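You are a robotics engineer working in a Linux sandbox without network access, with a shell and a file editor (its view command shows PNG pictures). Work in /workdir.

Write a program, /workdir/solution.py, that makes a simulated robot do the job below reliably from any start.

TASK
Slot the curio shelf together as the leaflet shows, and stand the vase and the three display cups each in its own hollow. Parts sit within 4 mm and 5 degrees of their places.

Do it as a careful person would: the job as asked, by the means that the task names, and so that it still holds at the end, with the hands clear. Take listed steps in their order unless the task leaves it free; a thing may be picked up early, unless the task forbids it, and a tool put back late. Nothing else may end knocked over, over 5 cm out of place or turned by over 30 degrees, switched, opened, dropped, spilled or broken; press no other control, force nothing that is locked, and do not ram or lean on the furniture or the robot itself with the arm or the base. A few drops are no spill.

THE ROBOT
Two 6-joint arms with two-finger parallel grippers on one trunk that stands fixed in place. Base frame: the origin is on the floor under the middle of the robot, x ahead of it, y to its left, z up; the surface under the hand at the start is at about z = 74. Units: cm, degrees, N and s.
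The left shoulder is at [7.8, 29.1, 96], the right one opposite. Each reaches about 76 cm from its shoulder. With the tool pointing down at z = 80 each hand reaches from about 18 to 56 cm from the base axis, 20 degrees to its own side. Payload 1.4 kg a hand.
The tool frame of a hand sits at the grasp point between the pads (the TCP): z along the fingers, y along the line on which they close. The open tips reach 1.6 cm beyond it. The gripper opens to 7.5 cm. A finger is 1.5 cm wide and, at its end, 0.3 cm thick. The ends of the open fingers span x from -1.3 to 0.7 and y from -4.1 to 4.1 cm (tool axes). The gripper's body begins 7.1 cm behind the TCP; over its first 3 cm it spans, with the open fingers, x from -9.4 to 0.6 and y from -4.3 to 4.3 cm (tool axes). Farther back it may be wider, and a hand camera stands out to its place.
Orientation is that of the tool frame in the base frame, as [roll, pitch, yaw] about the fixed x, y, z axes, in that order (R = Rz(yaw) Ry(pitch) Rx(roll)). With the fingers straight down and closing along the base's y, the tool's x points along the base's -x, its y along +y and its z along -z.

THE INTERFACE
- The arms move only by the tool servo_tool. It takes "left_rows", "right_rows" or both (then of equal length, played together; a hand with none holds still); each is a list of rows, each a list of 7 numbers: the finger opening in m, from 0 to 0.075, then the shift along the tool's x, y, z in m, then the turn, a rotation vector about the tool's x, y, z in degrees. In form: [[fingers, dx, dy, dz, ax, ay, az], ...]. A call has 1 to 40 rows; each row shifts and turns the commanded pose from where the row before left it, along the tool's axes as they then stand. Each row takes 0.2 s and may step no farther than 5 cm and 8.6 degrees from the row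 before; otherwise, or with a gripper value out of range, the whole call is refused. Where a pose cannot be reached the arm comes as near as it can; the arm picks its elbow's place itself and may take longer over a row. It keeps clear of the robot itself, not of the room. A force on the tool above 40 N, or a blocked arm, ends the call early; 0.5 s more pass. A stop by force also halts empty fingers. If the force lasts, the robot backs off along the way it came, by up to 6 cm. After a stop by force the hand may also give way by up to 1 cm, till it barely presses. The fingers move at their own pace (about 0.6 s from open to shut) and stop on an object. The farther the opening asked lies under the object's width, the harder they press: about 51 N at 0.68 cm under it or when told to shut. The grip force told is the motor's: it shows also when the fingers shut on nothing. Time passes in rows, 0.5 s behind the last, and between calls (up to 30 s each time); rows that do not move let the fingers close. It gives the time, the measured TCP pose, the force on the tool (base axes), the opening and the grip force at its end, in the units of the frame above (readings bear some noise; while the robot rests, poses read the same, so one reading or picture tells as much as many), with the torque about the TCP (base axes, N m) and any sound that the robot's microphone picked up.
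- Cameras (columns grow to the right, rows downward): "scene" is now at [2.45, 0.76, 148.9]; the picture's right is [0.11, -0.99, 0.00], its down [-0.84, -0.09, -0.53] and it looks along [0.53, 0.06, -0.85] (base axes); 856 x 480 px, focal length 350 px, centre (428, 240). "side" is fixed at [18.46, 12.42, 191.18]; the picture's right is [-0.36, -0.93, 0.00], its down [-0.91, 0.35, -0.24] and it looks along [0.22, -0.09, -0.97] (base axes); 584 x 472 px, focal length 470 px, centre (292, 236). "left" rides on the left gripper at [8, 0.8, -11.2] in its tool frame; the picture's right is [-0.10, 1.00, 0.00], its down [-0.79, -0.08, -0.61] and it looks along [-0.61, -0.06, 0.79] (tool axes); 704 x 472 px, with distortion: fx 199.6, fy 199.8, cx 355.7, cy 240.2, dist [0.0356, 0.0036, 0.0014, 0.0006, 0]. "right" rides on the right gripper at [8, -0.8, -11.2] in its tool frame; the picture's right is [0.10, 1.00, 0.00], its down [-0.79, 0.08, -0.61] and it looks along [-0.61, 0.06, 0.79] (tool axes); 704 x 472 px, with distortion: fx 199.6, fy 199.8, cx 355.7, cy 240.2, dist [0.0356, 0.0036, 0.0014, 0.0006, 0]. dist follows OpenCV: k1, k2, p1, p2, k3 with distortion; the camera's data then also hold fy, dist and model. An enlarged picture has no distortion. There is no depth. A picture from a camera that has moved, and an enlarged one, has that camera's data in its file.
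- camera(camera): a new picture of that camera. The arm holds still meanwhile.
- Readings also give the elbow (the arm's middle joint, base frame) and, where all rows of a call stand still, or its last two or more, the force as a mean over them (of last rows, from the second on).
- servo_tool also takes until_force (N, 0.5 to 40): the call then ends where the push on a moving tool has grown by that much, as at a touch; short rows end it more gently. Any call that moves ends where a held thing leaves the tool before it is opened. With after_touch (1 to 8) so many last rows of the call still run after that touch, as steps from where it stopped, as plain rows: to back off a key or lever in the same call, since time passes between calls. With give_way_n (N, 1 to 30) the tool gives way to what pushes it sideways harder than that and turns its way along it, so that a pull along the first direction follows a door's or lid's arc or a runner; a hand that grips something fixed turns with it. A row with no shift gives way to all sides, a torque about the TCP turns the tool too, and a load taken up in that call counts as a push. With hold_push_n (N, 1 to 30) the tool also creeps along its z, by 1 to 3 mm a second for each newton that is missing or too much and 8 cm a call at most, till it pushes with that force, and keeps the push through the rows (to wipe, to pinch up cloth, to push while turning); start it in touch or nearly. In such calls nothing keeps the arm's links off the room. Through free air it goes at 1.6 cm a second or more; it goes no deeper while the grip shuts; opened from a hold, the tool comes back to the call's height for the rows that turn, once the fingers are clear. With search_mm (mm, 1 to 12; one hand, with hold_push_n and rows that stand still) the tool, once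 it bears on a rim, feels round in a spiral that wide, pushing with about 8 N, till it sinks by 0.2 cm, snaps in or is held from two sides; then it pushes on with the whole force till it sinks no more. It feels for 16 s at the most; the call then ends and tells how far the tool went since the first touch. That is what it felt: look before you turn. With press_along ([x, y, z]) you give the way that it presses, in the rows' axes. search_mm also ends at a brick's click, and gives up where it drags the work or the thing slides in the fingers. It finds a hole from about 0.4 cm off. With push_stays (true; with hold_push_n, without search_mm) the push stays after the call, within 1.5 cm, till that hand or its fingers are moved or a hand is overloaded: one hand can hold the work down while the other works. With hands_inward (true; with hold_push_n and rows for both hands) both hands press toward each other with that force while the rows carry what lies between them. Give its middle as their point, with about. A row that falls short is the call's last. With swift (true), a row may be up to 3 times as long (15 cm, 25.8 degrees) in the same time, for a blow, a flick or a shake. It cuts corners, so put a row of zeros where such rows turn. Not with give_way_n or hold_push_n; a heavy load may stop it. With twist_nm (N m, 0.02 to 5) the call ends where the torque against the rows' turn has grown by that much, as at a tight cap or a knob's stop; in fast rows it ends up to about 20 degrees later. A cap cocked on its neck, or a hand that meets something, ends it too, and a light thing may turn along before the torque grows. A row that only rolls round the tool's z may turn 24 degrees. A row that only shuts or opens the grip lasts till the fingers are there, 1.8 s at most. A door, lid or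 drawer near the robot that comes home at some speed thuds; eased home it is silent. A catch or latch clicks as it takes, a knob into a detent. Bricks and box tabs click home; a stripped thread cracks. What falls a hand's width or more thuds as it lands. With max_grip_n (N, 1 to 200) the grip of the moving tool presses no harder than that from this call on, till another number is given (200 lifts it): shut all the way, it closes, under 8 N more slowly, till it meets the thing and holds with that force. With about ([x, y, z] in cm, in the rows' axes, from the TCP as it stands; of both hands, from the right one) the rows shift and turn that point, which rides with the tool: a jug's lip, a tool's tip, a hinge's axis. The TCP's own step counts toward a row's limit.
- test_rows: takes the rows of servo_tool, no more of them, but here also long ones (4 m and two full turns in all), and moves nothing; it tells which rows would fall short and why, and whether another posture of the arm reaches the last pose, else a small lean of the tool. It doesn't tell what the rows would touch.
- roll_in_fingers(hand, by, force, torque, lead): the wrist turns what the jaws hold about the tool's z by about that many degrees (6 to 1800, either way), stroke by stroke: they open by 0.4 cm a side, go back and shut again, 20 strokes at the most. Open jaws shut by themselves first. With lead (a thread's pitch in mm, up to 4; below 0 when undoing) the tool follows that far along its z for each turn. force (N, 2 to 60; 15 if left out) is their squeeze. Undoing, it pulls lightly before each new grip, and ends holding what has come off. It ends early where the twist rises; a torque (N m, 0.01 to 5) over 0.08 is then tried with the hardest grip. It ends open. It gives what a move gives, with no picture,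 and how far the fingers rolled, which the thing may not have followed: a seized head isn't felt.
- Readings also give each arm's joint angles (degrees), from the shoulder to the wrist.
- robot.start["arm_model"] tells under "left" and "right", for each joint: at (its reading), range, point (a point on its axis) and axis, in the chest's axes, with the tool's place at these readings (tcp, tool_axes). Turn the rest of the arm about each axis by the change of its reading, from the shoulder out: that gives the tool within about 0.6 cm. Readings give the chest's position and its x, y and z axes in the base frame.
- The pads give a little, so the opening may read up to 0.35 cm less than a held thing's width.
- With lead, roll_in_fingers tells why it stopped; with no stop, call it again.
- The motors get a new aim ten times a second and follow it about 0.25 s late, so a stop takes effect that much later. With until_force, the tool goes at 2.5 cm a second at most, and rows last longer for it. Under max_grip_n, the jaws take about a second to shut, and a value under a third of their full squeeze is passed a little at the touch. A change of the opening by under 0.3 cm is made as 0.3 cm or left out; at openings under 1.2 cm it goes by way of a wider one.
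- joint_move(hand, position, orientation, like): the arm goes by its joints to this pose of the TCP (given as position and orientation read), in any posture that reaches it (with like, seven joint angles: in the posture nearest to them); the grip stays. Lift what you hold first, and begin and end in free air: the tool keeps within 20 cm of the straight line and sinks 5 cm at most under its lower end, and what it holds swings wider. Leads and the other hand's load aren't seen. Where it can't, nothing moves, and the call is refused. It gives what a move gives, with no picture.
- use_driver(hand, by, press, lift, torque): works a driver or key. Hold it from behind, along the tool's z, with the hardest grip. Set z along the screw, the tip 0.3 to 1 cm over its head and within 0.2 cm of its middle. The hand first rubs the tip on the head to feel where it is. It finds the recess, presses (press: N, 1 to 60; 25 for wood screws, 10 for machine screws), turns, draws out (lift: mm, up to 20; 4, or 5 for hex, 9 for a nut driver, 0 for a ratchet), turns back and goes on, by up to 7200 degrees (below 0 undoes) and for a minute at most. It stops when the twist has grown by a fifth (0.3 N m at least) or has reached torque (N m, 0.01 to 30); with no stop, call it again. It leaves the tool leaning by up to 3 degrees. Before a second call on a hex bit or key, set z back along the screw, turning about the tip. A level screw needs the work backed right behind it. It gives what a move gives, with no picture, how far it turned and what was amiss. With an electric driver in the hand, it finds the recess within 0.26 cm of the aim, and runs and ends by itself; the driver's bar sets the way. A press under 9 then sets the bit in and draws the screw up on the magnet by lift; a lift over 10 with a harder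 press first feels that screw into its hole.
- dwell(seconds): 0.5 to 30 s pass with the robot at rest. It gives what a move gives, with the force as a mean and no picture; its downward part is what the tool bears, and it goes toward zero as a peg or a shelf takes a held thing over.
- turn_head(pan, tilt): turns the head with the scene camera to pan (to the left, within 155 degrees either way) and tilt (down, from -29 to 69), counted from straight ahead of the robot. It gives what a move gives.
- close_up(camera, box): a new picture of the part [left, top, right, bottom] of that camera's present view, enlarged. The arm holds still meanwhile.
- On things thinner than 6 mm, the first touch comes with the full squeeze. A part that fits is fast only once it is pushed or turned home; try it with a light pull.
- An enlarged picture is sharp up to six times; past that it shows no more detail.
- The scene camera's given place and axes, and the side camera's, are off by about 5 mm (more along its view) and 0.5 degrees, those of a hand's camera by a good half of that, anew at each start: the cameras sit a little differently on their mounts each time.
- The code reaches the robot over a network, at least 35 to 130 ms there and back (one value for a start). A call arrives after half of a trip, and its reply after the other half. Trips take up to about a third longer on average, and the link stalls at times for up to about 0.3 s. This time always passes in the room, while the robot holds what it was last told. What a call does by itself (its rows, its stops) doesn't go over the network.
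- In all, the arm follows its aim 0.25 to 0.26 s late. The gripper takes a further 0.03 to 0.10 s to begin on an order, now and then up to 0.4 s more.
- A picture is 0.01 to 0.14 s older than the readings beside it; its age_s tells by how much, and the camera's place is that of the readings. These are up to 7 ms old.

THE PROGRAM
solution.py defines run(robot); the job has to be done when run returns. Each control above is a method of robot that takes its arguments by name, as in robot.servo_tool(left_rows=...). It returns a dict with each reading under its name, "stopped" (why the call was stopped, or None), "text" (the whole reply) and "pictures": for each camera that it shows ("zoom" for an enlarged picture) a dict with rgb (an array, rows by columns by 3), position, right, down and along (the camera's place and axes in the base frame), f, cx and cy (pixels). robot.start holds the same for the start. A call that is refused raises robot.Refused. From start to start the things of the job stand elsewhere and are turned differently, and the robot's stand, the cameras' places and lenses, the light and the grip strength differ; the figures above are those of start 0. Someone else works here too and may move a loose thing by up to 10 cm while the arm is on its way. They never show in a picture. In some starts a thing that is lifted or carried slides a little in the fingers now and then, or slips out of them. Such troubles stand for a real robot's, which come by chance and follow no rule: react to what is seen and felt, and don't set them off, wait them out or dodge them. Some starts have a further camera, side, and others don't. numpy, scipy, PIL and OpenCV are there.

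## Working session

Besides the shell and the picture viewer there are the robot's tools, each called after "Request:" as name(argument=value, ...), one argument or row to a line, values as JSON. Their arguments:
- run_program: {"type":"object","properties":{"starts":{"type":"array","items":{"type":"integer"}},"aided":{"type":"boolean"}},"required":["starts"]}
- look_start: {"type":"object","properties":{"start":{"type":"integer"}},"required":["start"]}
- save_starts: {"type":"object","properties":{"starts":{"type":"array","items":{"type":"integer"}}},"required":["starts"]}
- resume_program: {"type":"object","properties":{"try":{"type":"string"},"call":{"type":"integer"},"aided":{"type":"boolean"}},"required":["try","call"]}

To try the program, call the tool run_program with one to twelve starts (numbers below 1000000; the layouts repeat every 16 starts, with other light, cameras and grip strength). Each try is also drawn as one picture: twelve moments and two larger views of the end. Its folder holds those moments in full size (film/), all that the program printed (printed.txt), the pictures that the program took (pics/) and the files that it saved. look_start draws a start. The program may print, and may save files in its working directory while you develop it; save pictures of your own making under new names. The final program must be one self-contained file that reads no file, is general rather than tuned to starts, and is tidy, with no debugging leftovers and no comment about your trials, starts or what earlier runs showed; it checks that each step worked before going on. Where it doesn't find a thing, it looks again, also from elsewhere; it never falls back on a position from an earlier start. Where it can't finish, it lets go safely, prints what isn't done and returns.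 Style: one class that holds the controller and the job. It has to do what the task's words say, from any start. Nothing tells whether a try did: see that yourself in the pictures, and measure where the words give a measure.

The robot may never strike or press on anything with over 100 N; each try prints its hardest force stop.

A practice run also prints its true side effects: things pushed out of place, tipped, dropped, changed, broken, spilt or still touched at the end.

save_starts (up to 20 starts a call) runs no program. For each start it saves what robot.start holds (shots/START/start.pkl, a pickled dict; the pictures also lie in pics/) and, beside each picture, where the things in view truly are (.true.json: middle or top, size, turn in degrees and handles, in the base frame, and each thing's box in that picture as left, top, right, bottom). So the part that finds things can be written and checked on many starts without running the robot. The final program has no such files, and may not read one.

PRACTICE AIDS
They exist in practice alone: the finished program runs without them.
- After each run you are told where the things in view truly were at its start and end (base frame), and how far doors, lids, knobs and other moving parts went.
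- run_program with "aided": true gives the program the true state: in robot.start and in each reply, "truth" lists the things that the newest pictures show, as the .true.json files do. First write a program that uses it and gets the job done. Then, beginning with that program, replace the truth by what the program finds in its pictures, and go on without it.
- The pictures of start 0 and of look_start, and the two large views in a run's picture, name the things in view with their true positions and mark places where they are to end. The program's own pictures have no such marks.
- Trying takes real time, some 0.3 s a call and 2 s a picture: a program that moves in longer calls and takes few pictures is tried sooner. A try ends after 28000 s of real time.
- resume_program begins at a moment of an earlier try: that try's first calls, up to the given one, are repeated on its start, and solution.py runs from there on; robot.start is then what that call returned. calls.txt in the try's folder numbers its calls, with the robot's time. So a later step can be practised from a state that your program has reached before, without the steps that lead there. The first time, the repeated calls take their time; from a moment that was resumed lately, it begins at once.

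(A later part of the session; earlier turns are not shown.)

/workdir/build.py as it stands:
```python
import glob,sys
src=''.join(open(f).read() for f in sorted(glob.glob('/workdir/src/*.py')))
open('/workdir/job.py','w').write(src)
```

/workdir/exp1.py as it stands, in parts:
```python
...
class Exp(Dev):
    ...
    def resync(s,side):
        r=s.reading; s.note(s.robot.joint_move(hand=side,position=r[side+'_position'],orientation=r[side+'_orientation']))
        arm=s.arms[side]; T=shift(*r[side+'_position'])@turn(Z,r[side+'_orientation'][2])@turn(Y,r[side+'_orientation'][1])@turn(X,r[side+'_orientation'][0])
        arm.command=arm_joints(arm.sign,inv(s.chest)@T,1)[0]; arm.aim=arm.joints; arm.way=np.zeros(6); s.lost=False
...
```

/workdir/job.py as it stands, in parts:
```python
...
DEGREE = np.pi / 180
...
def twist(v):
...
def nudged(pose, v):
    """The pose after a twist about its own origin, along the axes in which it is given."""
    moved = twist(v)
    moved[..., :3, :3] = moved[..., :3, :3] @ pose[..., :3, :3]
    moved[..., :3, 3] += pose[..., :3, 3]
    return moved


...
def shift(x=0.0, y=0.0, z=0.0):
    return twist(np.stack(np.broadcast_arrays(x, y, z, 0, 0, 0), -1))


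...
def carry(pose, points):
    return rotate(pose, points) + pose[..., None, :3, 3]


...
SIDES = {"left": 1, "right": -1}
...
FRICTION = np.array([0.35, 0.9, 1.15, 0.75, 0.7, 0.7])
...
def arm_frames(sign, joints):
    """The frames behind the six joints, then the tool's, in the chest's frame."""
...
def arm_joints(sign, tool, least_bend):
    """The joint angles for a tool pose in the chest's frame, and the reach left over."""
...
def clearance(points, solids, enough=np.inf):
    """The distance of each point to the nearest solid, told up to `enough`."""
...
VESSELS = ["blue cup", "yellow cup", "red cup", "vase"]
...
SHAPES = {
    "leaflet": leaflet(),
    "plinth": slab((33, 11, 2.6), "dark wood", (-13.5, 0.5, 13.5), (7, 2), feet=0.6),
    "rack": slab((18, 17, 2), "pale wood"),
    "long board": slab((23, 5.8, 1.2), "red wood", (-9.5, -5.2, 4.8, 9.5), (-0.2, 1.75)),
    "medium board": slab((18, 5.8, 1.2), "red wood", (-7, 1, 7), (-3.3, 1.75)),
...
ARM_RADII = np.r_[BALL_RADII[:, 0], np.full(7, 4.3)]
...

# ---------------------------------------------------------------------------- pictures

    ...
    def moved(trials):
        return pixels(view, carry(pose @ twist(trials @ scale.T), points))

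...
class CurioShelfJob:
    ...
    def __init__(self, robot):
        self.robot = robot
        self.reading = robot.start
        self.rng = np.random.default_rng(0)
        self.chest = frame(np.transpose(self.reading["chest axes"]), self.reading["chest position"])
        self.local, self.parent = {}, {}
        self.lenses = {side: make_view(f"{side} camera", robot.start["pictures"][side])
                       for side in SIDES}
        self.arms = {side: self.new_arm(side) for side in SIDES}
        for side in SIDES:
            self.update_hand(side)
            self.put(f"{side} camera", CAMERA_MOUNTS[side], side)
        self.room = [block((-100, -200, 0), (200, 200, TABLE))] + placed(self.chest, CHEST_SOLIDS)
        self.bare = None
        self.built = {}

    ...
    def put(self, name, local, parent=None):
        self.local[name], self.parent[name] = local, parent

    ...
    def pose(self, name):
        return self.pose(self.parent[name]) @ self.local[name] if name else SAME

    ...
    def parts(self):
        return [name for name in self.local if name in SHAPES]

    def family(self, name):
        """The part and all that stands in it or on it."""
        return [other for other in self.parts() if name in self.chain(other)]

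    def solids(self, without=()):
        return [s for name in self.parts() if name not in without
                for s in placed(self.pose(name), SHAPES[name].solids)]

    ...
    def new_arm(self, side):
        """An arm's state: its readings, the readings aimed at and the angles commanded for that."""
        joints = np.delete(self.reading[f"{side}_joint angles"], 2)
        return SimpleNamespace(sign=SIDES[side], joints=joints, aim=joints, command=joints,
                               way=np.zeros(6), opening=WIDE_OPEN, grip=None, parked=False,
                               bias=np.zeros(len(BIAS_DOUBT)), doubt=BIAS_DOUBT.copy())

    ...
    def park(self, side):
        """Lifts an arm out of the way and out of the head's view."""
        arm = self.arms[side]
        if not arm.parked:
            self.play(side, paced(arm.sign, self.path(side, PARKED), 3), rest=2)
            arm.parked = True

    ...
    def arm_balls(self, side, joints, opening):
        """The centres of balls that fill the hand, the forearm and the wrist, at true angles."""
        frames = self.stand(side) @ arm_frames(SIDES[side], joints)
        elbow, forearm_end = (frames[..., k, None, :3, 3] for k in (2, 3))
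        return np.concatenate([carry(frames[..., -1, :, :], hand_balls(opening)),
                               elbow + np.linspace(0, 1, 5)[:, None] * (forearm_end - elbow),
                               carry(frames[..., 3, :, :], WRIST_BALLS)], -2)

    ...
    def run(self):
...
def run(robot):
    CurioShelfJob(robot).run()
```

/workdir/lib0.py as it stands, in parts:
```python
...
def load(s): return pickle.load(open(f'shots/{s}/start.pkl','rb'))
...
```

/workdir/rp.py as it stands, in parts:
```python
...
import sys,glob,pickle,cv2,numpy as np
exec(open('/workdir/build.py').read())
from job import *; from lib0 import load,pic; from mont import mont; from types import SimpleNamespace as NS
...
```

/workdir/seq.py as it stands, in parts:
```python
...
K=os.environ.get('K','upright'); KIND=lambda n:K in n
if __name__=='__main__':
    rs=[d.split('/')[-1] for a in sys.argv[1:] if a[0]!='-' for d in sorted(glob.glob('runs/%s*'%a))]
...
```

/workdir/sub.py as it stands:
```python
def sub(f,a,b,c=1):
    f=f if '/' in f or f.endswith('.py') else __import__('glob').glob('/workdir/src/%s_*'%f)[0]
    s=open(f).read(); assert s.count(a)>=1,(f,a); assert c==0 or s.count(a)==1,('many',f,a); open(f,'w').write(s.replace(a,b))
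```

Request:
run_program(
  starts=[0,7,9,11,12],
  aided=true,
)

```text
start 0: the program ran to its end; ended at 0 s after 0 calls; force stops 0; side effects: none; picture: runs/019_start0/film.png
truly, at the start (base frame, cm): shelf plinth middle [55.1, 16.6, 75.3], turned -93.0 degrees; short upright middle [44.3, -11.9, 79.0], turned -84.0 degrees; short upright middle [44.9, -17.8, 79.0], turned -84.0 degrees; short upright middle [45.5, -23.8, 79.0], turned -84.0 degrees; short upright middle [53.9, -10.9, 79.0], turned -84.0 degrees; short upright middle [54.5, -16.9, 79.0], turned -84.0 degrees; tall upright middle [55.1, -22.8, 82.6], turned -84.0 degrees; medium shelf board middle [31.5, 29.3, 74.6], turned -85.0 degrees; display cup middle [50.7, 42.1, 75.5], turned 132.0 degrees; long shelf board middle [41.9, 14.9, 74.6], turned -97.0 degrees; display cup middle [66.2, 53.4, 75.5], turned 97.0 degrees; short shelf board middle [32.9, -7.0, 74.6], turned -66.0 degrees; display cup middle [40.0, 46.5, 75.5], turned 42.0 degrees; bud vase middle [64.1, 42.1, 78.8], turned 5.0 degrees; notched bearer middle [46.5, -47.2, 75.0], turned 0.0 degrees; drip pan middle [46.5, -36.5, 75.1], turned 0.0 degrees
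truly, at the end (base frame, cm): shelf plinth middle [55.1, 16.6, 75.3], turned -93.0 degrees; short upright middle [44.3, -11.9, 79.0], turned -84.0 degrees; short upright middle [44.9, -17.8, 79.0], turned -84.0 degrees; short upright middle [45.5, -23.8, 79.0], turned -84.0 degrees; short upright middle [53.9, -10.9, 79.0], turned -84.0 degrees; short upright middle [54.5, -16.9, 79.0], turned -84.0 degrees; tall upright middle [55.1, -22.8, 82.6], turned -84.0 degrees; medium shelf board middle [31.5, 29.3, 74.6], turned -85.0 degrees; display cup middle [50.7, 42.1, 75.5], turned 132.0 degrees; long shelf board middle [41.9, 14.9, 74.6], turned -97.0 degrees; display cup middle [66.2, 53.4, 75.5], turned 97.0 degrees; short shelf board middle [32.9, -7.0, 74.6], turned -66.0 degrees; display cup middle [40.0, 46.5, 75.5], turned 42.0 degrees; bud vase middle [64.1, 42.1, 78.8], turned 5.0 degrees; notched bearer middle [46.5, -47.2, 75.0], turned 0.0 degrees; drip pan middle [46.5, -36.5, 75.1], turned 0.0 degrees
ValueError: could not broadcast input array from shape (7,3,3) into shape (3,3)
[0 0s] END real 0s

start 7: the program ran to its end; ended at 0 s after 0 calls; force stops 0; side effects: none; picture: runs/019_start7/film.png
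truly, at the start (base frame, cm): shelf plinth middle [56.7, -2.1, 75.3], turned -77.0 degrees; short upright middle [43.5, -26.5, 79.0], turned -98.0 degrees; short upright middle [42.7, -32.4, 79.0], turned -98.0 degrees; short upright middle [41.9, -38.3, 79.0], turned -98.0 degrees; short upright middle [53.0, -27.7, 79.0], turned -98.0 degrees; short upright middle [52.2, -33.7, 79.0], turned -98.0 degrees; tall upright middle [51.4, -39.6, 82.6], turned -98.0 degrees; medium shelf board middle [30.8, 9.2, 74.6], turned -93.0 degrees; display cup middle [38.8, 23.6, 75.5], turned -150.0 degrees; long shelf board middle [40.0, 3.7, 74.6], turned -87.0 degrees; display cup middle [32.8, 33.2, 75.5], turned -109.0 degrees; short shelf board middle [29.0, -13.8, 74.6], turned 91.0 degrees; display cup middle [61.1, 27.8, 75.5], turned 41.0 degrees; bud vase middle [48.0, 24.6, 78.8], turned 24.0 degrees; drip pan middle [46.5, -51.5, 75.1], turned 0.0 degrees; notched bearer middle [46.5, -62.2, 75.0], turned 0.0 degrees
truly, at the end (base frame, cm): shelf plinth middle [56.7, -2.1, 75.3], turned -77.0 degrees; short upright middle [43.5, -26.5, 79.0], turned -98.0 degrees; short upright middle [42.7, -32.4, 79.0], turned -98.0 degrees; short upright middle [41.9, -38.3, 79.0], turned -98.0 degrees; short upright middle [53.0, -27.7, 79.0], turned -98.0 degrees; short upright middle [52.2, -33.7, 79.0], turned -98.0 degrees; tall upright middle [51.4, -39.6, 82.6], turned -98.0 degrees; medium shelf board middle [30.8, 9.2, 74.6], turned -93.0 degrees; display cup middle [38.8, 23.6, 75.5], turned -150.0 degrees; long shelf board middle [40.0, 3.7, 74.6], turned -87.0 degrees; display cup middle [32.8, 33.2, 75.5], turned -109.0 degrees; short shelf board middle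 [29.0, -13.8, 74.6], turned 91.0 degrees; display cup middle [61.1, 27.8, 75.5], turned 41.0 degrees; bud vase middle [48.0, 24.6, 78.8], turned 24.0 degrees; drip pan middle [46.5, -51.5, 75.1], turned 0.0 degrees; notched bearer middle [46.5, -62.2, 75.0], turned 0.0 degrees
ValueError: could not broadcast input array from shape (7,3,3) into shape (3,3)
[0 0s] END real 0s

start 9: the program ran to its end; ended at 0 s after 0 calls; force stops 0; side effects: none; picture: runs/019_start9/film.png
truly, at the start (base frame, cm): shelf plinth middle [62.6, 2.3, 75.3], turned -87.0 degrees; short upright middle [38.5, -26.4, 79.0], turned -93.0 degrees; short upright middle [38.1, -32.4, 79.0], turned -93.0 degrees; short upright middle [37.8, -38.4, 79.0], turned -93.0 degrees; short upright middle [48.0, -26.9, 79.0], turned -93.0 degrees; short upright middle [47.7, -32.9, 79.0], turned -93.0 degrees; tall upright middle [47.4, -38.9, 82.6], turned -93.0 degrees; medium shelf board middle [39.6, 10.1, 74.6], turned -90.0 degrees; display cup middle [61.1, 29.0, 75.5], turned -64.0 degrees; long shelf board middle [49.5, -2.4, 74.6], turned -78.0 degrees; display cup middle [69.0, 23.7, 75.5], turned 85.0 degrees; short shelf board middle [37.2, -12.1, 74.6], turned -79.0 degrees; display cup middle [72.2, 32.2, 75.5], turned 121.0 degrees; bud vase middle [45.6, 31.3, 78.8], turned -1.0 degrees; slotted block middle [42.9, -32.7, 75.0], turned -93.0 degrees; drip pan middle [51.5, -51.5, 75.1], turned 0.0 degrees
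truly, at the end (base frame, cm): shelf plinth middle [62.6, 2.3, 75.3], turned -87.0 degrees; short upright middle [38.5, -26.4, 79.0], turned -93.0 degrees; short upright middle [38.1, -32.4, 79.0], turned -93.0 degrees; short upright middle [37.8, -38.4, 79.0], turned -93.0 degrees; short upright middle [48.0, -26.9, 79.0], turned -93.0 degrees; short upright middle [47.7, -32.9, 79.0], turned -93.0 degrees; tall upright middle [47.4, -38.9, 82.6], turned -93.0 degrees; medium shelf board middle [39.6, 10.1, 74.6], turned -90.0 degrees; display cup middle [61.1, 29.0, 75.5], turned -64.0 degrees; long shelf board middle [49.5, -2.4, 74.6], turned -78.0 degrees; display cup middle [69.0, 23.7, 75.5], turned 85.0 degrees; short shelf board middle [37.2, -12.1, 74.6], turned -79.0 degrees; display cup middle [72.2, 32.2, 75.5], turned 121.0 degrees; bud vase middle [45.6, 31.3, 78.8], turned -1.0 degrees; slotted block middle [42.9, -32.7, 75.0], turned -93.0 degrees; drip pan middle [51.5, -51.5, 75.1], turned 0.0 degrees
ValueError: could not broadcast input array from shape (7,3,3) into shape (3,3)
[0 0s] END real 0s

start 11: the program ran to its end; ended at 0 s after 0 calls; force stops 0; side effects: none; picture: runs/019_start11/film.png
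truly, at the start (base frame, cm): shelf plinth middle [53.0, 14.0, 75.3], turned -90.0 degrees; short upright middle [53.1, -11.1, 79.0], turned -94.0 degrees; short upright middle [52.6, -17.1, 79.0], turned -94.0 degrees; short upright middle [52.2, -23.1, 79.0], turned -94.0 degrees; short upright middle [62.7, -11.9, 79.0], turned -94.0 degrees; short upright middle [62.2, -17.8, 79.0], turned -94.0 degrees; tall upright middle [61.8, -23.8, 82.6], turned -94.0 degrees; medium shelf board middle [33.0, 17.1, 74.6], turned -101.0 degrees; display cup middle [42.2, 24.3, 75.5], turned -83.0 degrees; long shelf board middle [64.0, 12.0, 74.6], turned 90.0 degrees; display cup middle [35.7, 51.8, 75.5], turned -35.0 degrees; short shelf board middle [32.8, -5.3, 74.6], turned -76.0 degrees; display cup middle [48.4, 39.4, 75.5], turned 125.0 degrees; bud vase middle [62.4, 43.3, 78.8], turned 124.0 degrees; notched bearer middle [46.5, -47.2, 75.0], turned 0.0 degrees; notched bearer middle [46.5, -51.5, 75.0], turned 0.0 degrees
truly, at the end (base frame, cm): shelf plinth middle [53.0, 14.0, 75.3], turned -90.0 degrees; short upright middle [53.1, -11.1, 79.0], turned -94.0 degrees; short upright middle [52.6, -17.1, 79.0], turned -94.0 degrees; short upright middle [52.2, -23.1, 79.0], turned -94.0 degrees; short upright middle [62.7, -11.9, 79.0], turned -94.0 degrees; short upright middle [62.2, -17.8, 79.0], turned -94.0 degrees; tall upright middle [61.8, -23.8, 82.6], turned -94.0 degrees; medium shelf board middle [33.0, 17.1, 74.6], turned -101.0 degrees; display cup middle [42.2, 24.3, 75.5], turned -83.0 degrees; long shelf board middle [64.0, 12.0, 74.6], turned 90.0 degrees; display cup middle [35.7, 51.8, 75.5], turned -35.0 degrees; short shelf board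 middle [32.8, -5.3, 74.6], turned -76.0 degrees; display cup middle [48.4, 39.4, 75.5], turned 125.0 degrees; bud vase middle [62.4, 43.3, 78.8], turned 124.0 degrees; notched bearer middle [46.5, -47.2, 75.0], turned 0.0 degrees; notched bearer middle [46.5, -51.5, 75.0], turned 0.0 degrees
ValueError: could not broadcast input array from shape (7,3,3) into shape (3,3)
[0 0s] END real 0s

start 12: the program ran to its end; ended at 0 s after 0 calls; force stops 0; side effects: none; picture: runs/019_start12/film.png
truly, at the start (base frame, cm): shelf plinth middle [49.4, 7.3, 75.3], turned 93.0 degrees; short upright middle [39.8, -17.5, 79.0], turned -74.0 degrees; short upright middle [41.4, -23.3, 79.0], turned -74.0 degrees; short upright middle [43.1, -29.0, 79.0], turned -74.0 degrees; short upright middle [49.1, -14.9, 79.0], turned -74.0 degrees; short upright middle [50.7, -20.7, 79.0], turned -74.0 degrees; tall upright middle [52.3, -26.5, 82.6], turned -74.0 degrees; medium shelf board middle [22.3, 10.0, 74.6], turned -106.0 degrees; display cup middle [42.0, 29.8, 75.5], turned -32.0 degrees; long shelf board middle [36.0, 3.5, 74.6], turned -91.0 degrees; display cup middle [29.8, 41.4, 75.5], turned -80.0 degrees; short shelf board middle [20.1, -9.2, 74.6], turned -103.0 degrees; display cup middle [48.2, 44.0, 75.5], turned -143.0 degrees; bud vase middle [51.3, 34.1, 78.8], turned 152.0 degrees; drip pan middle [36.5, -46.5, 75.1], turned 0.0 degrees; notched bearer middle [36.5, -57.2, 75.0], turned 0.0 degrees
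truly, at the end (base frame, cm): shelf plinth middle [49.4, 7.3, 75.3], turned 93.0 degrees; short upright middle [39.8, -17.5, 79.0], turned -74.0 degrees; short upright middle [41.4, -23.3, 79.0], turned -74.0 degrees; short upright middle [43.1, -29.0, 79.0], turned -74.0 degrees; short upright middle [49.1, -14.9, 79.0], turned -74.0 degrees; short upright middle [50.7, -20.7, 79.0], turned -74.0 degrees; tall upright middle [52.3, -26.5, 82.6], turned -74.0 degrees; medium shelf board middle [22.3, 10.0, 74.6], turned -106.0 degrees; display cup middle [42.0, 29.8, 75.5], turned -32.0 degrees; long shelf board middle [36.0, 3.5, 74.6], turned -91.0 degrees; display cup middle [29.8, 41.4, 75.5], turned -80.0 degrees; short shelf board middle [20.1, -9.2, 74.6], turned -103.0 degrees; display cup middle [48.2, 44.0, 75.5], turned -143.0 degrees; bud vase middle [51.3, 34.1, 78.8], turned 152.0 degrees; drip pan middle [36.5, -46.5, 75.1], turned 0.0 degrees; notched bearer middle [36.5, -57.2, 75.0], turned 0.0 degrees
ValueError: could not broadcast input array from shape (7,3,3) into shape (3,3)
[0 0s] END real 0s
```

```bash
cd /workdir && python - <<'EOF'
from sub import sub
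sub('a','''    moved = twist(v)
    moved[..., :3, :3] = moved''','''    moved = twist(v + np.zeros(pose.shape[:-2] + (6,)))
    moved[..., :3, :3] = moved''')
EOF
cat > dry.py <<'EOF'
"""offline dry run with ideal arms and no vision: python dry.py [-v] [-m module.Class] L.."""
import sys,time,pickle,io,contextlib,traceback,importlib
exec(open('/workdir/build.py').read())
from job import *; import job; from lib0 import load; from types import SimpleNamespace as NS
from multiprocessing import Pool
np.set_printoptions(precision=1,suppress=True,linewidth=200)
class Fake:
    class Refused(Exception): pass
    def __init__(s,L):
        s.start=load(L); s.r={k:v for k,v in s.start.items() if k!='pictures'}; s.chest=shift(*s.r['chest position']); s.n=0; s.truth=[]; s.pics=[]; s.real=0; s.busy=(); s.worst={}; s.rows=0
        s.T={a:arm_frames(g,np.delete(s.r[a+'_joint angles'],2))[-1] for a,g in SIDES.items()}
    def servo_tool(s,**k):
        s.n+=1; j=s.j
        for a,g in SIDES.items():
            rows=k.get(a+'_rows')
            if rows is None: continue
            assert 1<=len(rows)<=40; Q=[]
            for r in np.array(rows):
                assert norm(r[1:4])<=.05 and norm(r[4:])<=8.6 and 0<=r[0]<=.075,r
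                s.T[a]=s.T[a]@twist(np.r_[r[1:4]*100,r[4:]*DEGREE]); q,sp=arm_joints(g,s.T[a],0); Q.append(q); assert sp>-.01
            q=Q[-1]-FRICTION*j.arms[a].way; s.rows+=len(rows)
            s.r[a+'_joint angles']=np.insert(q,2,0); s.r[a+'_width']=r[0]*100 or j.arms[a].grip.width
            T=s.chest@s.T[a]; s.r[a+'_position']=T[:3,3].tolist(); s.r[a+'_orientation']=Rotation.from_matrix(T[:3,:3]).as_euler('xyz',degrees=True).tolist()
            if len(rows)>14:
                Q=np.array(Q); own=j.family(a); gap=(clearance(j.arm_balls(a,Q,s.r[a+'_width']),j.room+j.solids(without=own+[j.focus]),5)-ARM_RADII)
                if gap.min()<s.worst.get('gap',(9,))[0]: s.worst['gap']=(round(gap.min(),1),s.n,int(gap.min(0).argmin()),j.focus)
                if own:
                    gap=clearance(carry(arm_frames(g,Q)[:-12,-1]@j.local[own[0]],SHAPES[own[0]].cloud)+s.chest[:3,3],j.room+j.solids(without=own),5)
                    if gap.min()<s.worst.get('cargo',(9,))[0]: s.worst['cargo']=(round(gap.min(),1),s.n,own[0])
        s.r.update(stopped=None,text='',time=s.rows*.2+s.n*.6); return dict(s.r)
    def joint_move(s,**k): return dict(s.r)
    def turn_head(s,**k): return dict(s.r)
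def make(base):
  class Dry(base):
    focus=None
    def look_around(s,*a):
        for side in SIDES: s.park(side)
        if 'scene' not in s.local:
            local,parent,room,s.bare=pickle.load(open(f'/workdir/v/model{16+s.L}.pkl','rb')); s.room=room
            for n in local:
                if n in SHAPES or n=='scene': s.put(n,local[n],parent[n])
    def look(s,side,name,around=None):
        s.focus=name; return NS(hits={n:np.array([900.,1000]) for n in s.parts()})
    def take(s,side,name,grip):
        s.focus=name; s.ev.append('T%s:%s%s'%(side[0].upper(),name.replace('short upright ','u').replace(' upright','').replace(' board','').replace(' cup',''),'' if name in VESSELS else '/%g'%grip.width)); super().take(side,name,grip)
    def place(s,name,base,*a):
        if base!='plinth': s.ev.append('aside(%s)'%base)
        super().place(name,base,*a)
    def lower(s,side,name,target,below):
        r=super().lower(side,name,target,below); return r
  return Dry
def one(L):
    base=CurioShelfJob
    if '-m' in sys.argv: m,c=sys.argv[sys.argv.index('-m')+1].split('.'); mod=importlib.import_module(m); mod.LIMIT=25; base=getattr(mod,c)
    f=Fake(L); j=f.j=make(base)(f); j.L=L; j.ev=[]; j.log=[]; j.t0=time.time(); out=io.StringIO()
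    with contextlib.redirect_stdout(out):
        try: j.run()
        except Exception: traceback.print_exc(limit=-3,file=out)
    return '%d built %d calls %d cpu %.0fs %s\n   %s %s'%(L,len(j.built),f.n,time.time()-j.t0,str(f.worst).replace('np.float64',''),' '.join(j.ev) if '-v' in sys.argv else 'takes %d'%len(j.ev),out.getvalue()[-700:].replace('\n',' | '))
if __name__=='__main__':
    with Pool(2) as p:
        for r in p.imap(one,[int(a) for a in sys.argv[1:] if a.isdigit()] or range(16)): print(r,flush=True)
EOF
ls v/model*; export OMP_NUM_THREADS=1; time python dry.py -m exp1.Exp 0 9
```

```text
v/model16.pkl
v/model17.pkl
v/model18.pkl
v/model19.pkl
v/model20.pkl
v/model21.pkl
v/model22.pkl
v/model23.pkl
v/model24.pkl
v/model25.pkl
v/model26.pkl
v/model27.pkl
v/model28.pkl
v/model29.pkl
v/model30.pkl
v/model31.pkl
0 built 0 calls 1378 cpu 25s {'gap': ((0.7), 1, 40, None), 'cargo': ((-1.3), 11, 'short upright 5')}
   takes 1 [2. 2.] lean 0.0  at [0.07 0.05] |         miss 0.11 above [-0.25 -0.25] lean 0.0  at [0.07 0.05] |         miss 0.11 above [-0.25 -0.25] lean 0.0  at [0.07 0.05] | TRIAL {'at': [0.07, 0.05], 'off': [0.07, 0.05, 1.17], 'h0': [nan, nan], 'e0': -0.25, 'at0': [0.07, 0.05], 'key': 'rock', 'h1': [nan, nan], 'e1': -0.25, 'piv': 0.0, 'pl': 0.0} |         miss 0.11 above [2. 2.] lean 0.0  at [ 0.05 -0.08] |         miss 0.11 above [-0.25 -0.25] lean 0.0  at [ 0.05 -0.08] |         miss 1.21 above [-1.46 -1.4 ] lean 1.8  at [-0.76 -0.73] | TRIAL {'at': [0.05, -0.08], 'off': [0.05, -0.08, 0.99], 'h0': [nan, nan], 'e0': -0.25, 'at0': [0.05, -0.08], 'key': 'nf90', 'h1': [nan, nan], 'e1': -1.4, 'piv': 0.0, 'pl': 0.0} | 
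9 built 0 calls 1433 cpu 25s {'gap': ((0.7), 1, 40, None), 'cargo': ((-1.3), 1427, 'short upright 4')}
   takes 1   at [0.07 0.24] |         miss 0.26 above [-0.25 -0.25] lean 0.0  at [0.07 0.24] |         miss 1.17 above [-1.78 -1.73] lean 1.9  at [0.99 0.  ] | TRIAL {'at': [0.07, 0.24], 'off': [0.07, 0.24, -1.22], 'h0': [nan, nan], 'e0': -0.25, 'at0': [0.07, 0.24], 'key': 'nf90', 'h1': [nan, nan], 'e1': -1.73, 'piv': 0.0, 'pl': 0.0} |         miss 0.19 above [2. 2.] lean 0.0  at [-0.13  0.09] |         miss 0.19 above [-0.25 -0.25] lean 0.0  at [-0.13  0.09] |      builtin:  |         miss 0.19 above [0.75 0.75] lean 0.0  at [-0.13  0.09] | TRIAL {'at': [-0.13, 0.09], 'off': [-0.13, 0.09, -1.3], 'h0': [nan, nan], 'e0': -0.25, 'at0': [-0.13, 0.09], 'key': 'search', 'h1': [nan, nan], 'e1': 0.75, 'piv': 0.0, 'pl': 0.0} | 
real	0m25.680s
user	0m50.224s
sys	0m0.126s
```

Request:
run_program(
  starts=[0,7,9,11,12],
  aided=true,
)

```text
start 0: the program ran to its end; ended at 1085 s after 520 calls; force stops 0; side effects: cs short0 is still touched; picture: runs/020_start0/film.png
truly, at the start (base frame, cm): shelf plinth middle [55.1, 16.6, 75.3], turned -93.0 degrees; short upright middle [44.3, -11.9, 79.0], turned -84.0 degrees; short upright middle [44.9, -17.8, 79.0], turned -84.0 degrees; short upright middle [45.5, -23.8, 79.0], turned -84.0 degrees; short upright middle [53.9, -10.9, 79.0], turned -84.0 degrees; short upright middle [54.5, -16.9, 79.0], turned -84.0 degrees; tall upright middle [55.1, -22.8, 82.6], turned -84.0 degrees; medium shelf board middle [31.5, 29.3, 74.6], turned -85.0 degrees; display cup middle [50.7, 42.1, 75.5], turned 132.0 degrees; long shelf board middle [41.9, 14.9, 74.6], turned -97.0 degrees; display cup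 middle [66.2, 53.4, 75.5], turned 97.0 degrees; short shelf board middle [32.9, -7.0, 74.6], turned -66.0 degrees; display cup middle [40.0, 46.5, 75.5], turned 42.0 degrees; bud vase middle [64.1, 42.1, 78.8], turned 5.0 degrees; notched bearer middle [46.5, -47.2, 75.0], turned 0.0 degrees; drip pan middle [46.5, -36.5, 75.1], turned 0.0 degrees
truly, at the end (base frame, cm): shelf plinth middle [55.0, 16.6, 75.3], turned -93.0 degrees; short upright middle [54.5, 16.3, 81.1], turned -93.0 degrees; short upright middle [44.9, -18.1, 79.0], turned -83.0 degrees; short upright middle [45.6, -24.0, 79.0], turned -83.0 degrees; short upright middle [53.8, -11.0, 79.0], turned -83.0 degrees; short upright middle [54.5, -17.0, 79.0], turned -83.0 degrees; tall upright middle [55.2, -22.9, 82.6], turned -83.0 degrees; medium shelf board middle [31.5, 29.3, 74.6], turned -85.0 degrees; display cup middle [50.7, 42.1, 75.5], turned 132.0 degrees; long shelf board middle [41.9, 14.9, 74.6], turned -97.0 degrees; display cup middle [66.2, 53.4, 75.5], turned 97.0 degrees; short shelf board middle [32.9, -7.0, 74.6], turned -66.0 degrees; display cup middle [40.0, 46.5, 75.5], turned 42.0 degrees; bud vase middle [64.1, 42.1, 78.8], turned 5.0 degrees; leaflet middle [79.2, 4.1, 87.3], turned -98.0 degrees; slotted block middle [49.7, -17.5, 75.0], turned -83.0 degrees
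[520 1085s]   look l short upright 5 ag 0.76/0.90 hand [-0.07  0.01 -0.16] 0.2° part [ 0.06  0.   -0.  ] 0.7°
[520 1085s] END real 1344s

start 7: the program ran to its end; ended at 1030 s after 482 calls; force stops 0; side effects: cs tall is still touched; picture: runs/020_start7/film.png
truly, at the start (base frame, cm): shelf plinth middle [56.7, -2.1, 75.3], turned -77.0 degrees; short upright middle [43.5, -26.5, 79.0], turned -98.0 degrees; short upright middle [42.7, -32.4, 79.0], turned -98.0 degrees; short upright middle [41.9, -38.3, 79.0], turned -98.0 degrees; short upright middle [53.0, -27.7, 79.0], turned -98.0 degrees; short upright middle [52.2, -33.7, 79.0], turned -98.0 degrees; tall upright middle [51.4, -39.6, 82.6], turned -98.0 degrees; medium shelf board middle [30.8, 9.2, 74.6], turned -93.0 degrees; display cup middle [38.8, 23.6, 75.5], turned -150.0 degrees; long shelf board middle [40.0, 3.7, 74.6], turned -87.0 degrees; display cup middle [32.8, 33.2, 75.5], turned -109.0 degrees; short shelf board middle [29.0, -13.8, 74.6], turned 91.0 degrees; display cup middle [61.1, 27.8, 75.5], turned 41.0 degrees; bud vase middle [48.0, 24.6, 78.8], turned 24.0 degrees; drip pan middle [46.5, -51.5, 75.1], turned 0.0 degrees; notched bearer middle [46.5, -62.2, 75.0], turned 0.0 degrees
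truly, at the end (base frame, cm): shelf plinth middle [56.3, -2.2, 75.3], turned -78.0 degrees; short upright middle [43.5, -26.5, 79.0], turned -98.0 degrees; short upright middle [42.7, -32.4, 79.0], turned -98.0 degrees; short upright middle [41.9, -38.3, 79.0], turned -98.0 degrees; short upright middle [53.0, -27.7, 79.0], turned -98.0 degrees; short upright middle [52.2, -33.7, 79.0], turned -98.0 degrees; tall upright middle [57.9, -15.4, 84.6], turned -77.0 degrees; medium shelf board middle [30.8, 9.2, 74.6], turned -93.0 degrees; display cup middle [38.8, 23.6, 75.5], turned -150.0 degrees; long shelf board middle [40.0, 3.7, 74.6], turned -87.0 degrees; display cup middle [32.8, 33.2, 75.5], turned -109.0 degrees; short shelf board middle [29.0, -13.8, 74.6], turned 91.0 degrees; display cup middle [61.1, 27.8, 75.5], turned 41.0 degrees; bud vase middle [48.0, 24.6, 78.8], turned 24.0 degrees; slotted block middle [47.5, -33.0, 75.0], turned -98.0 degrees; leaflet middle [82.8, -4.5, 87.3], turned -89.0 degrees
TRIAL {'at': [-0.72, -0.81], 'off': [-0.02, -0.21, 1.04], 'h0': [1.4, 1.0], 'e0': 1.3, 'at0': [-0.67, -0.18], 'key': 'search', 'h1': [1.5, 4.0], 'e1': 1.17, 'piv': 12.15, 'pl': 0.04}
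[482 1030s] END real 1347s

start 9: the program ran to its end; ended at 999 s after 448 calls; force stops 0; side effects: cs short3 is still touched; picture: runs/020_start9/film.png
truly, at the start (base frame, cm): shelf plinth middle [62.6, 2.3, 75.3], turned -87.0 degrees; short upright middle [38.5, -26.4, 79.0], turned -93.0 degrees; short upright middle [38.1, -32.4, 79.0], turned -93.0 degrees; short upright middle [37.8, -38.4, 79.0], turned -93.0 degrees; short upright middle [48.0, -26.9, 79.0], turned -93.0 degrees; short upright middle [47.7, -32.9, 79.0], turned -93.0 degrees; tall upright middle [47.4, -38.9, 82.6], turned -93.0 degrees; medium shelf board middle [39.6, 10.1, 74.6], turned -90.0 degrees; display cup middle [61.1, 29.0, 75.5], turned -64.0 degrees; long shelf board middle [49.5, -2.4, 74.6], turned -78.0 degrees; display cup middle [69.0, 23.7, 75.5], turned 85.0 degrees; short shelf board middle [37.2, -12.1, 74.6], turned -79.0 degrees; display cup middle [72.2, 32.2, 75.5], turned 121.0 degrees; bud vase middle [45.6, 31.3, 78.8], turned -1.0 degrees; slotted block middle [42.9, -32.7, 75.0], turned -93.0 degrees; drip pan middle [51.5, -51.5, 75.1], turned 0.0 degrees
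truly, at the end (base frame, cm): shelf plinth middle [65.4, 2.5, 75.3], turned -89.0 degrees; short upright middle [38.4, -26.3, 79.0], turned -92.0 degrees; short upright middle [38.1, -32.3, 79.0], turned -92.0 degrees; short upright middle [37.9, -38.3, 79.0], turned -92.0 degrees; short upright middle [62.0, 2.6, 82.2], turned -94.0 degrees; short upright middle [47.7, -32.7, 79.0], turned -92.0 degrees; tall upright middle [47.5, -38.7, 82.6], turned -93.0 degrees; medium shelf board middle [39.6, 10.1, 74.6], turned -90.0 degrees; display cup middle [61.1, 29.0, 75.5], turned -64.0 degrees; long shelf board middle [57.0, 2.5, 74.6], turned -89.0 degrees; display cup middle [69.0, 23.7, 75.5], turned 85.0 degrees; short shelf board middle [37.2, -12.1, 74.6], turned -79.0 degrees; display cup middle [72.2, 32.2, 75.5], turned 121.0 degrees; bud vase middle [45.6, 31.3, 78.8], turned -1.0 degrees; leaflet middle [87.4, -2.0, 87.3], turned -91.0 degrees; slotted block middle [42.9, -32.5, 75.0], turned -92.0 degrees
TRIAL {'at': [-0.33, -0.02], 'off': [-0.13, 0.02, 0.47], 'h0': [3.0, 3.0], 'e0': 3.02, 'at0': [-0.69, 0.9], 'key': 'w60', 'h1': [3.4, 7.0], 'e1': 3.52, 'piv': 0.01, 'pl': 0.0}
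[448 999s] END real 1326s

start 11: the program ran to its end; ended at 140 s after 65 calls; force stops 1, the hardest at 40 N; side effects: cs short0 is still touched; picture: runs/020_start11/film.png
truly, at the start (base frame, cm): shelf plinth middle [53.0, 14.0, 75.3], turned -90.0 degrees; short upright middle [53.1, -11.1, 79.0], turned -94.0 degrees; short upright middle [52.6, -17.1, 79.0], turned -94.0 degrees; short upright middle [52.2, -23.1, 79.0], turned -94.0 degrees; short upright middle [62.7, -11.9, 79.0], turned -94.0 degrees; short upright middle [62.2, -17.8, 79.0], turned -94.0 degrees; tall upright middle [61.8, -23.8, 82.6], turned -94.0 degrees; medium shelf board middle [33.0, 17.1, 74.6], turned -101.0 degrees; display cup middle [42.2, 24.3, 75.5], turned -83.0 degrees; long shelf board middle [64.0, 12.0, 74.6], turned 90.0 degrees; display cup middle [35.7, 51.8, 75.5], turned -35.0 degrees; short shelf board middle [32.8, -5.3, 74.6], turned -76.0 degrees; display cup middle [48.4, 39.4, 75.5], turned 125.0 degrees; bud vase middle [62.4, 43.3, 78.8], turned 124.0 degrees; notched bearer middle [46.5, -47.2, 75.0], turned 0.0 degrees; notched bearer middle [46.5, -51.5, 75.0], turned 0.0 degrees
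truly, at the end (base frame, cm): shelf plinth middle [52.9, 14.1, 75.3], turned -89.0 degrees; short upright middle [53.7, 27.2, 81.1], turned -89.0 degrees; short upright middle [52.6, -17.1, 79.0], turned -94.0 degrees; short upright middle [52.2, -23.1, 79.0], turned -94.0 degrees; short upright middle [62.7, -11.8, 79.0], turned -94.0 degrees; short upright middle [62.2, -17.8, 79.0], turned -94.0 degrees; tall upright middle [61.7, -23.8, 82.6], turned -94.0 degrees; medium shelf board middle [33.0, 17.1, 74.6], turned -101.0 degrees; display cup middle [42.2, 24.3, 75.5], turned -83.0 degrees; long shelf board middle [64.0, 12.0, 74.6], turned 90.0 degrees; display cup middle [35.7, 51.8, 75.5], turned -35.0 degrees; short shelf board middle [32.8, -5.3, 74.6], turned -76.0 degrees; display cup middle [48.4, 39.4, 75.5], turned 125.0 degrees; bud vase middle [62.4, 43.3, 78.8], turned 124.0 degrees; leaflet middle [79.7, 1.0, 87.3], turned -93.0 degrees
job.Trouble: the left arm stopped: out of reach
[65 140s] END real 175s

start 12: the program ran to its end; ended at 1022 s after 486 calls; force stops 0; side effects: cs short3 is still touched; picture: runs/020_start12/film.png
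truly, at the start (base frame, cm): shelf plinth middle [49.4, 7.3, 75.3], turned 93.0 degrees; short upright middle [39.8, -17.5, 79.0], turned -74.0 degrees; short upright middle [41.4, -23.3, 79.0], turned -74.0 degrees; short upright middle [43.1, -29.0, 79.0], turned -74.0 degrees; short upright middle [49.1, -14.9, 79.0], turned -74.0 degrees; short upright middle [50.7, -20.7, 79.0], turned -74.0 degrees; tall upright middle [52.3, -26.5, 82.6], turned -74.0 degrees; medium shelf board middle [22.3, 10.0, 74.6], turned -106.0 degrees; display cup middle [42.0, 29.8, 75.5], turned -32.0 degrees; long shelf board middle [36.0, 3.5, 74.6], turned -91.0 degrees; display cup middle [29.8, 41.4, 75.5], turned -80.0 degrees; short shelf board middle [20.1, -9.2, 74.6], turned -103.0 degrees; display cup middle [48.2, 44.0, 75.5], turned -143.0 degrees; bud vase middle [51.3, 34.1, 78.8], turned 152.0 degrees; drip pan middle [36.5, -46.5, 75.1], turned 0.0 degrees; notched bearer middle [36.5, -57.2, 75.0], turned 0.0 degrees
truly, at the end (base frame, cm): shelf plinth middle [47.5, 4.2, 76.1], turned 95.0 degrees; short upright middle [39.8, -17.5, 79.0], turned -74.0 degrees; short upright middle [41.5, -23.2, 79.0], turned -74.0 degrees; short upright middle [43.1, -29.0, 79.0], turned -74.0 degrees; short upright middle [49.9, -5.9, 82.4], turned -87.0 degrees; short upright middle [50.7, -20.7, 79.0], turned -74.0 degrees; tall upright middle [52.3, -26.4, 82.6], turned -74.0 degrees; medium shelf board middle [22.3, 10.0, 74.6], turned -106.0 degrees; display cup middle [42.0, 29.8, 75.5], turned -32.0 degrees; long shelf board middle [37.1, 3.7, 74.6], turned -95.0 degrees; display cup middle [29.8, 41.4, 75.5], turned -80.0 degrees; short shelf board middle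 [20.1, -9.2, 74.6], turned -103.0 degrees; display cup middle [48.2, 44.0, 75.5], turned -143.0 degrees; bud vase middle [51.3, 34.1, 78.8], turned 152.0 degrees; slotted block middle [46.1, -22.0, 75.0], turned -74.0 degrees; leaflet middle [71.4, -4.8, 87.3], turned -92.0 degrees
TRIAL {'at': [0.56, -0.22], 'off': [0.08, 0.03, -1.05], 'h0': [3.4, 7.0], 'e0': 3.49, 'at0': [1.06, -1.74], 'key': 'w25', 'h1': [3.7, 10.0], 'e1': 3.8, 'piv': 0.01, 'pl': 0.0}
[486 1022s] END real 1301s
```

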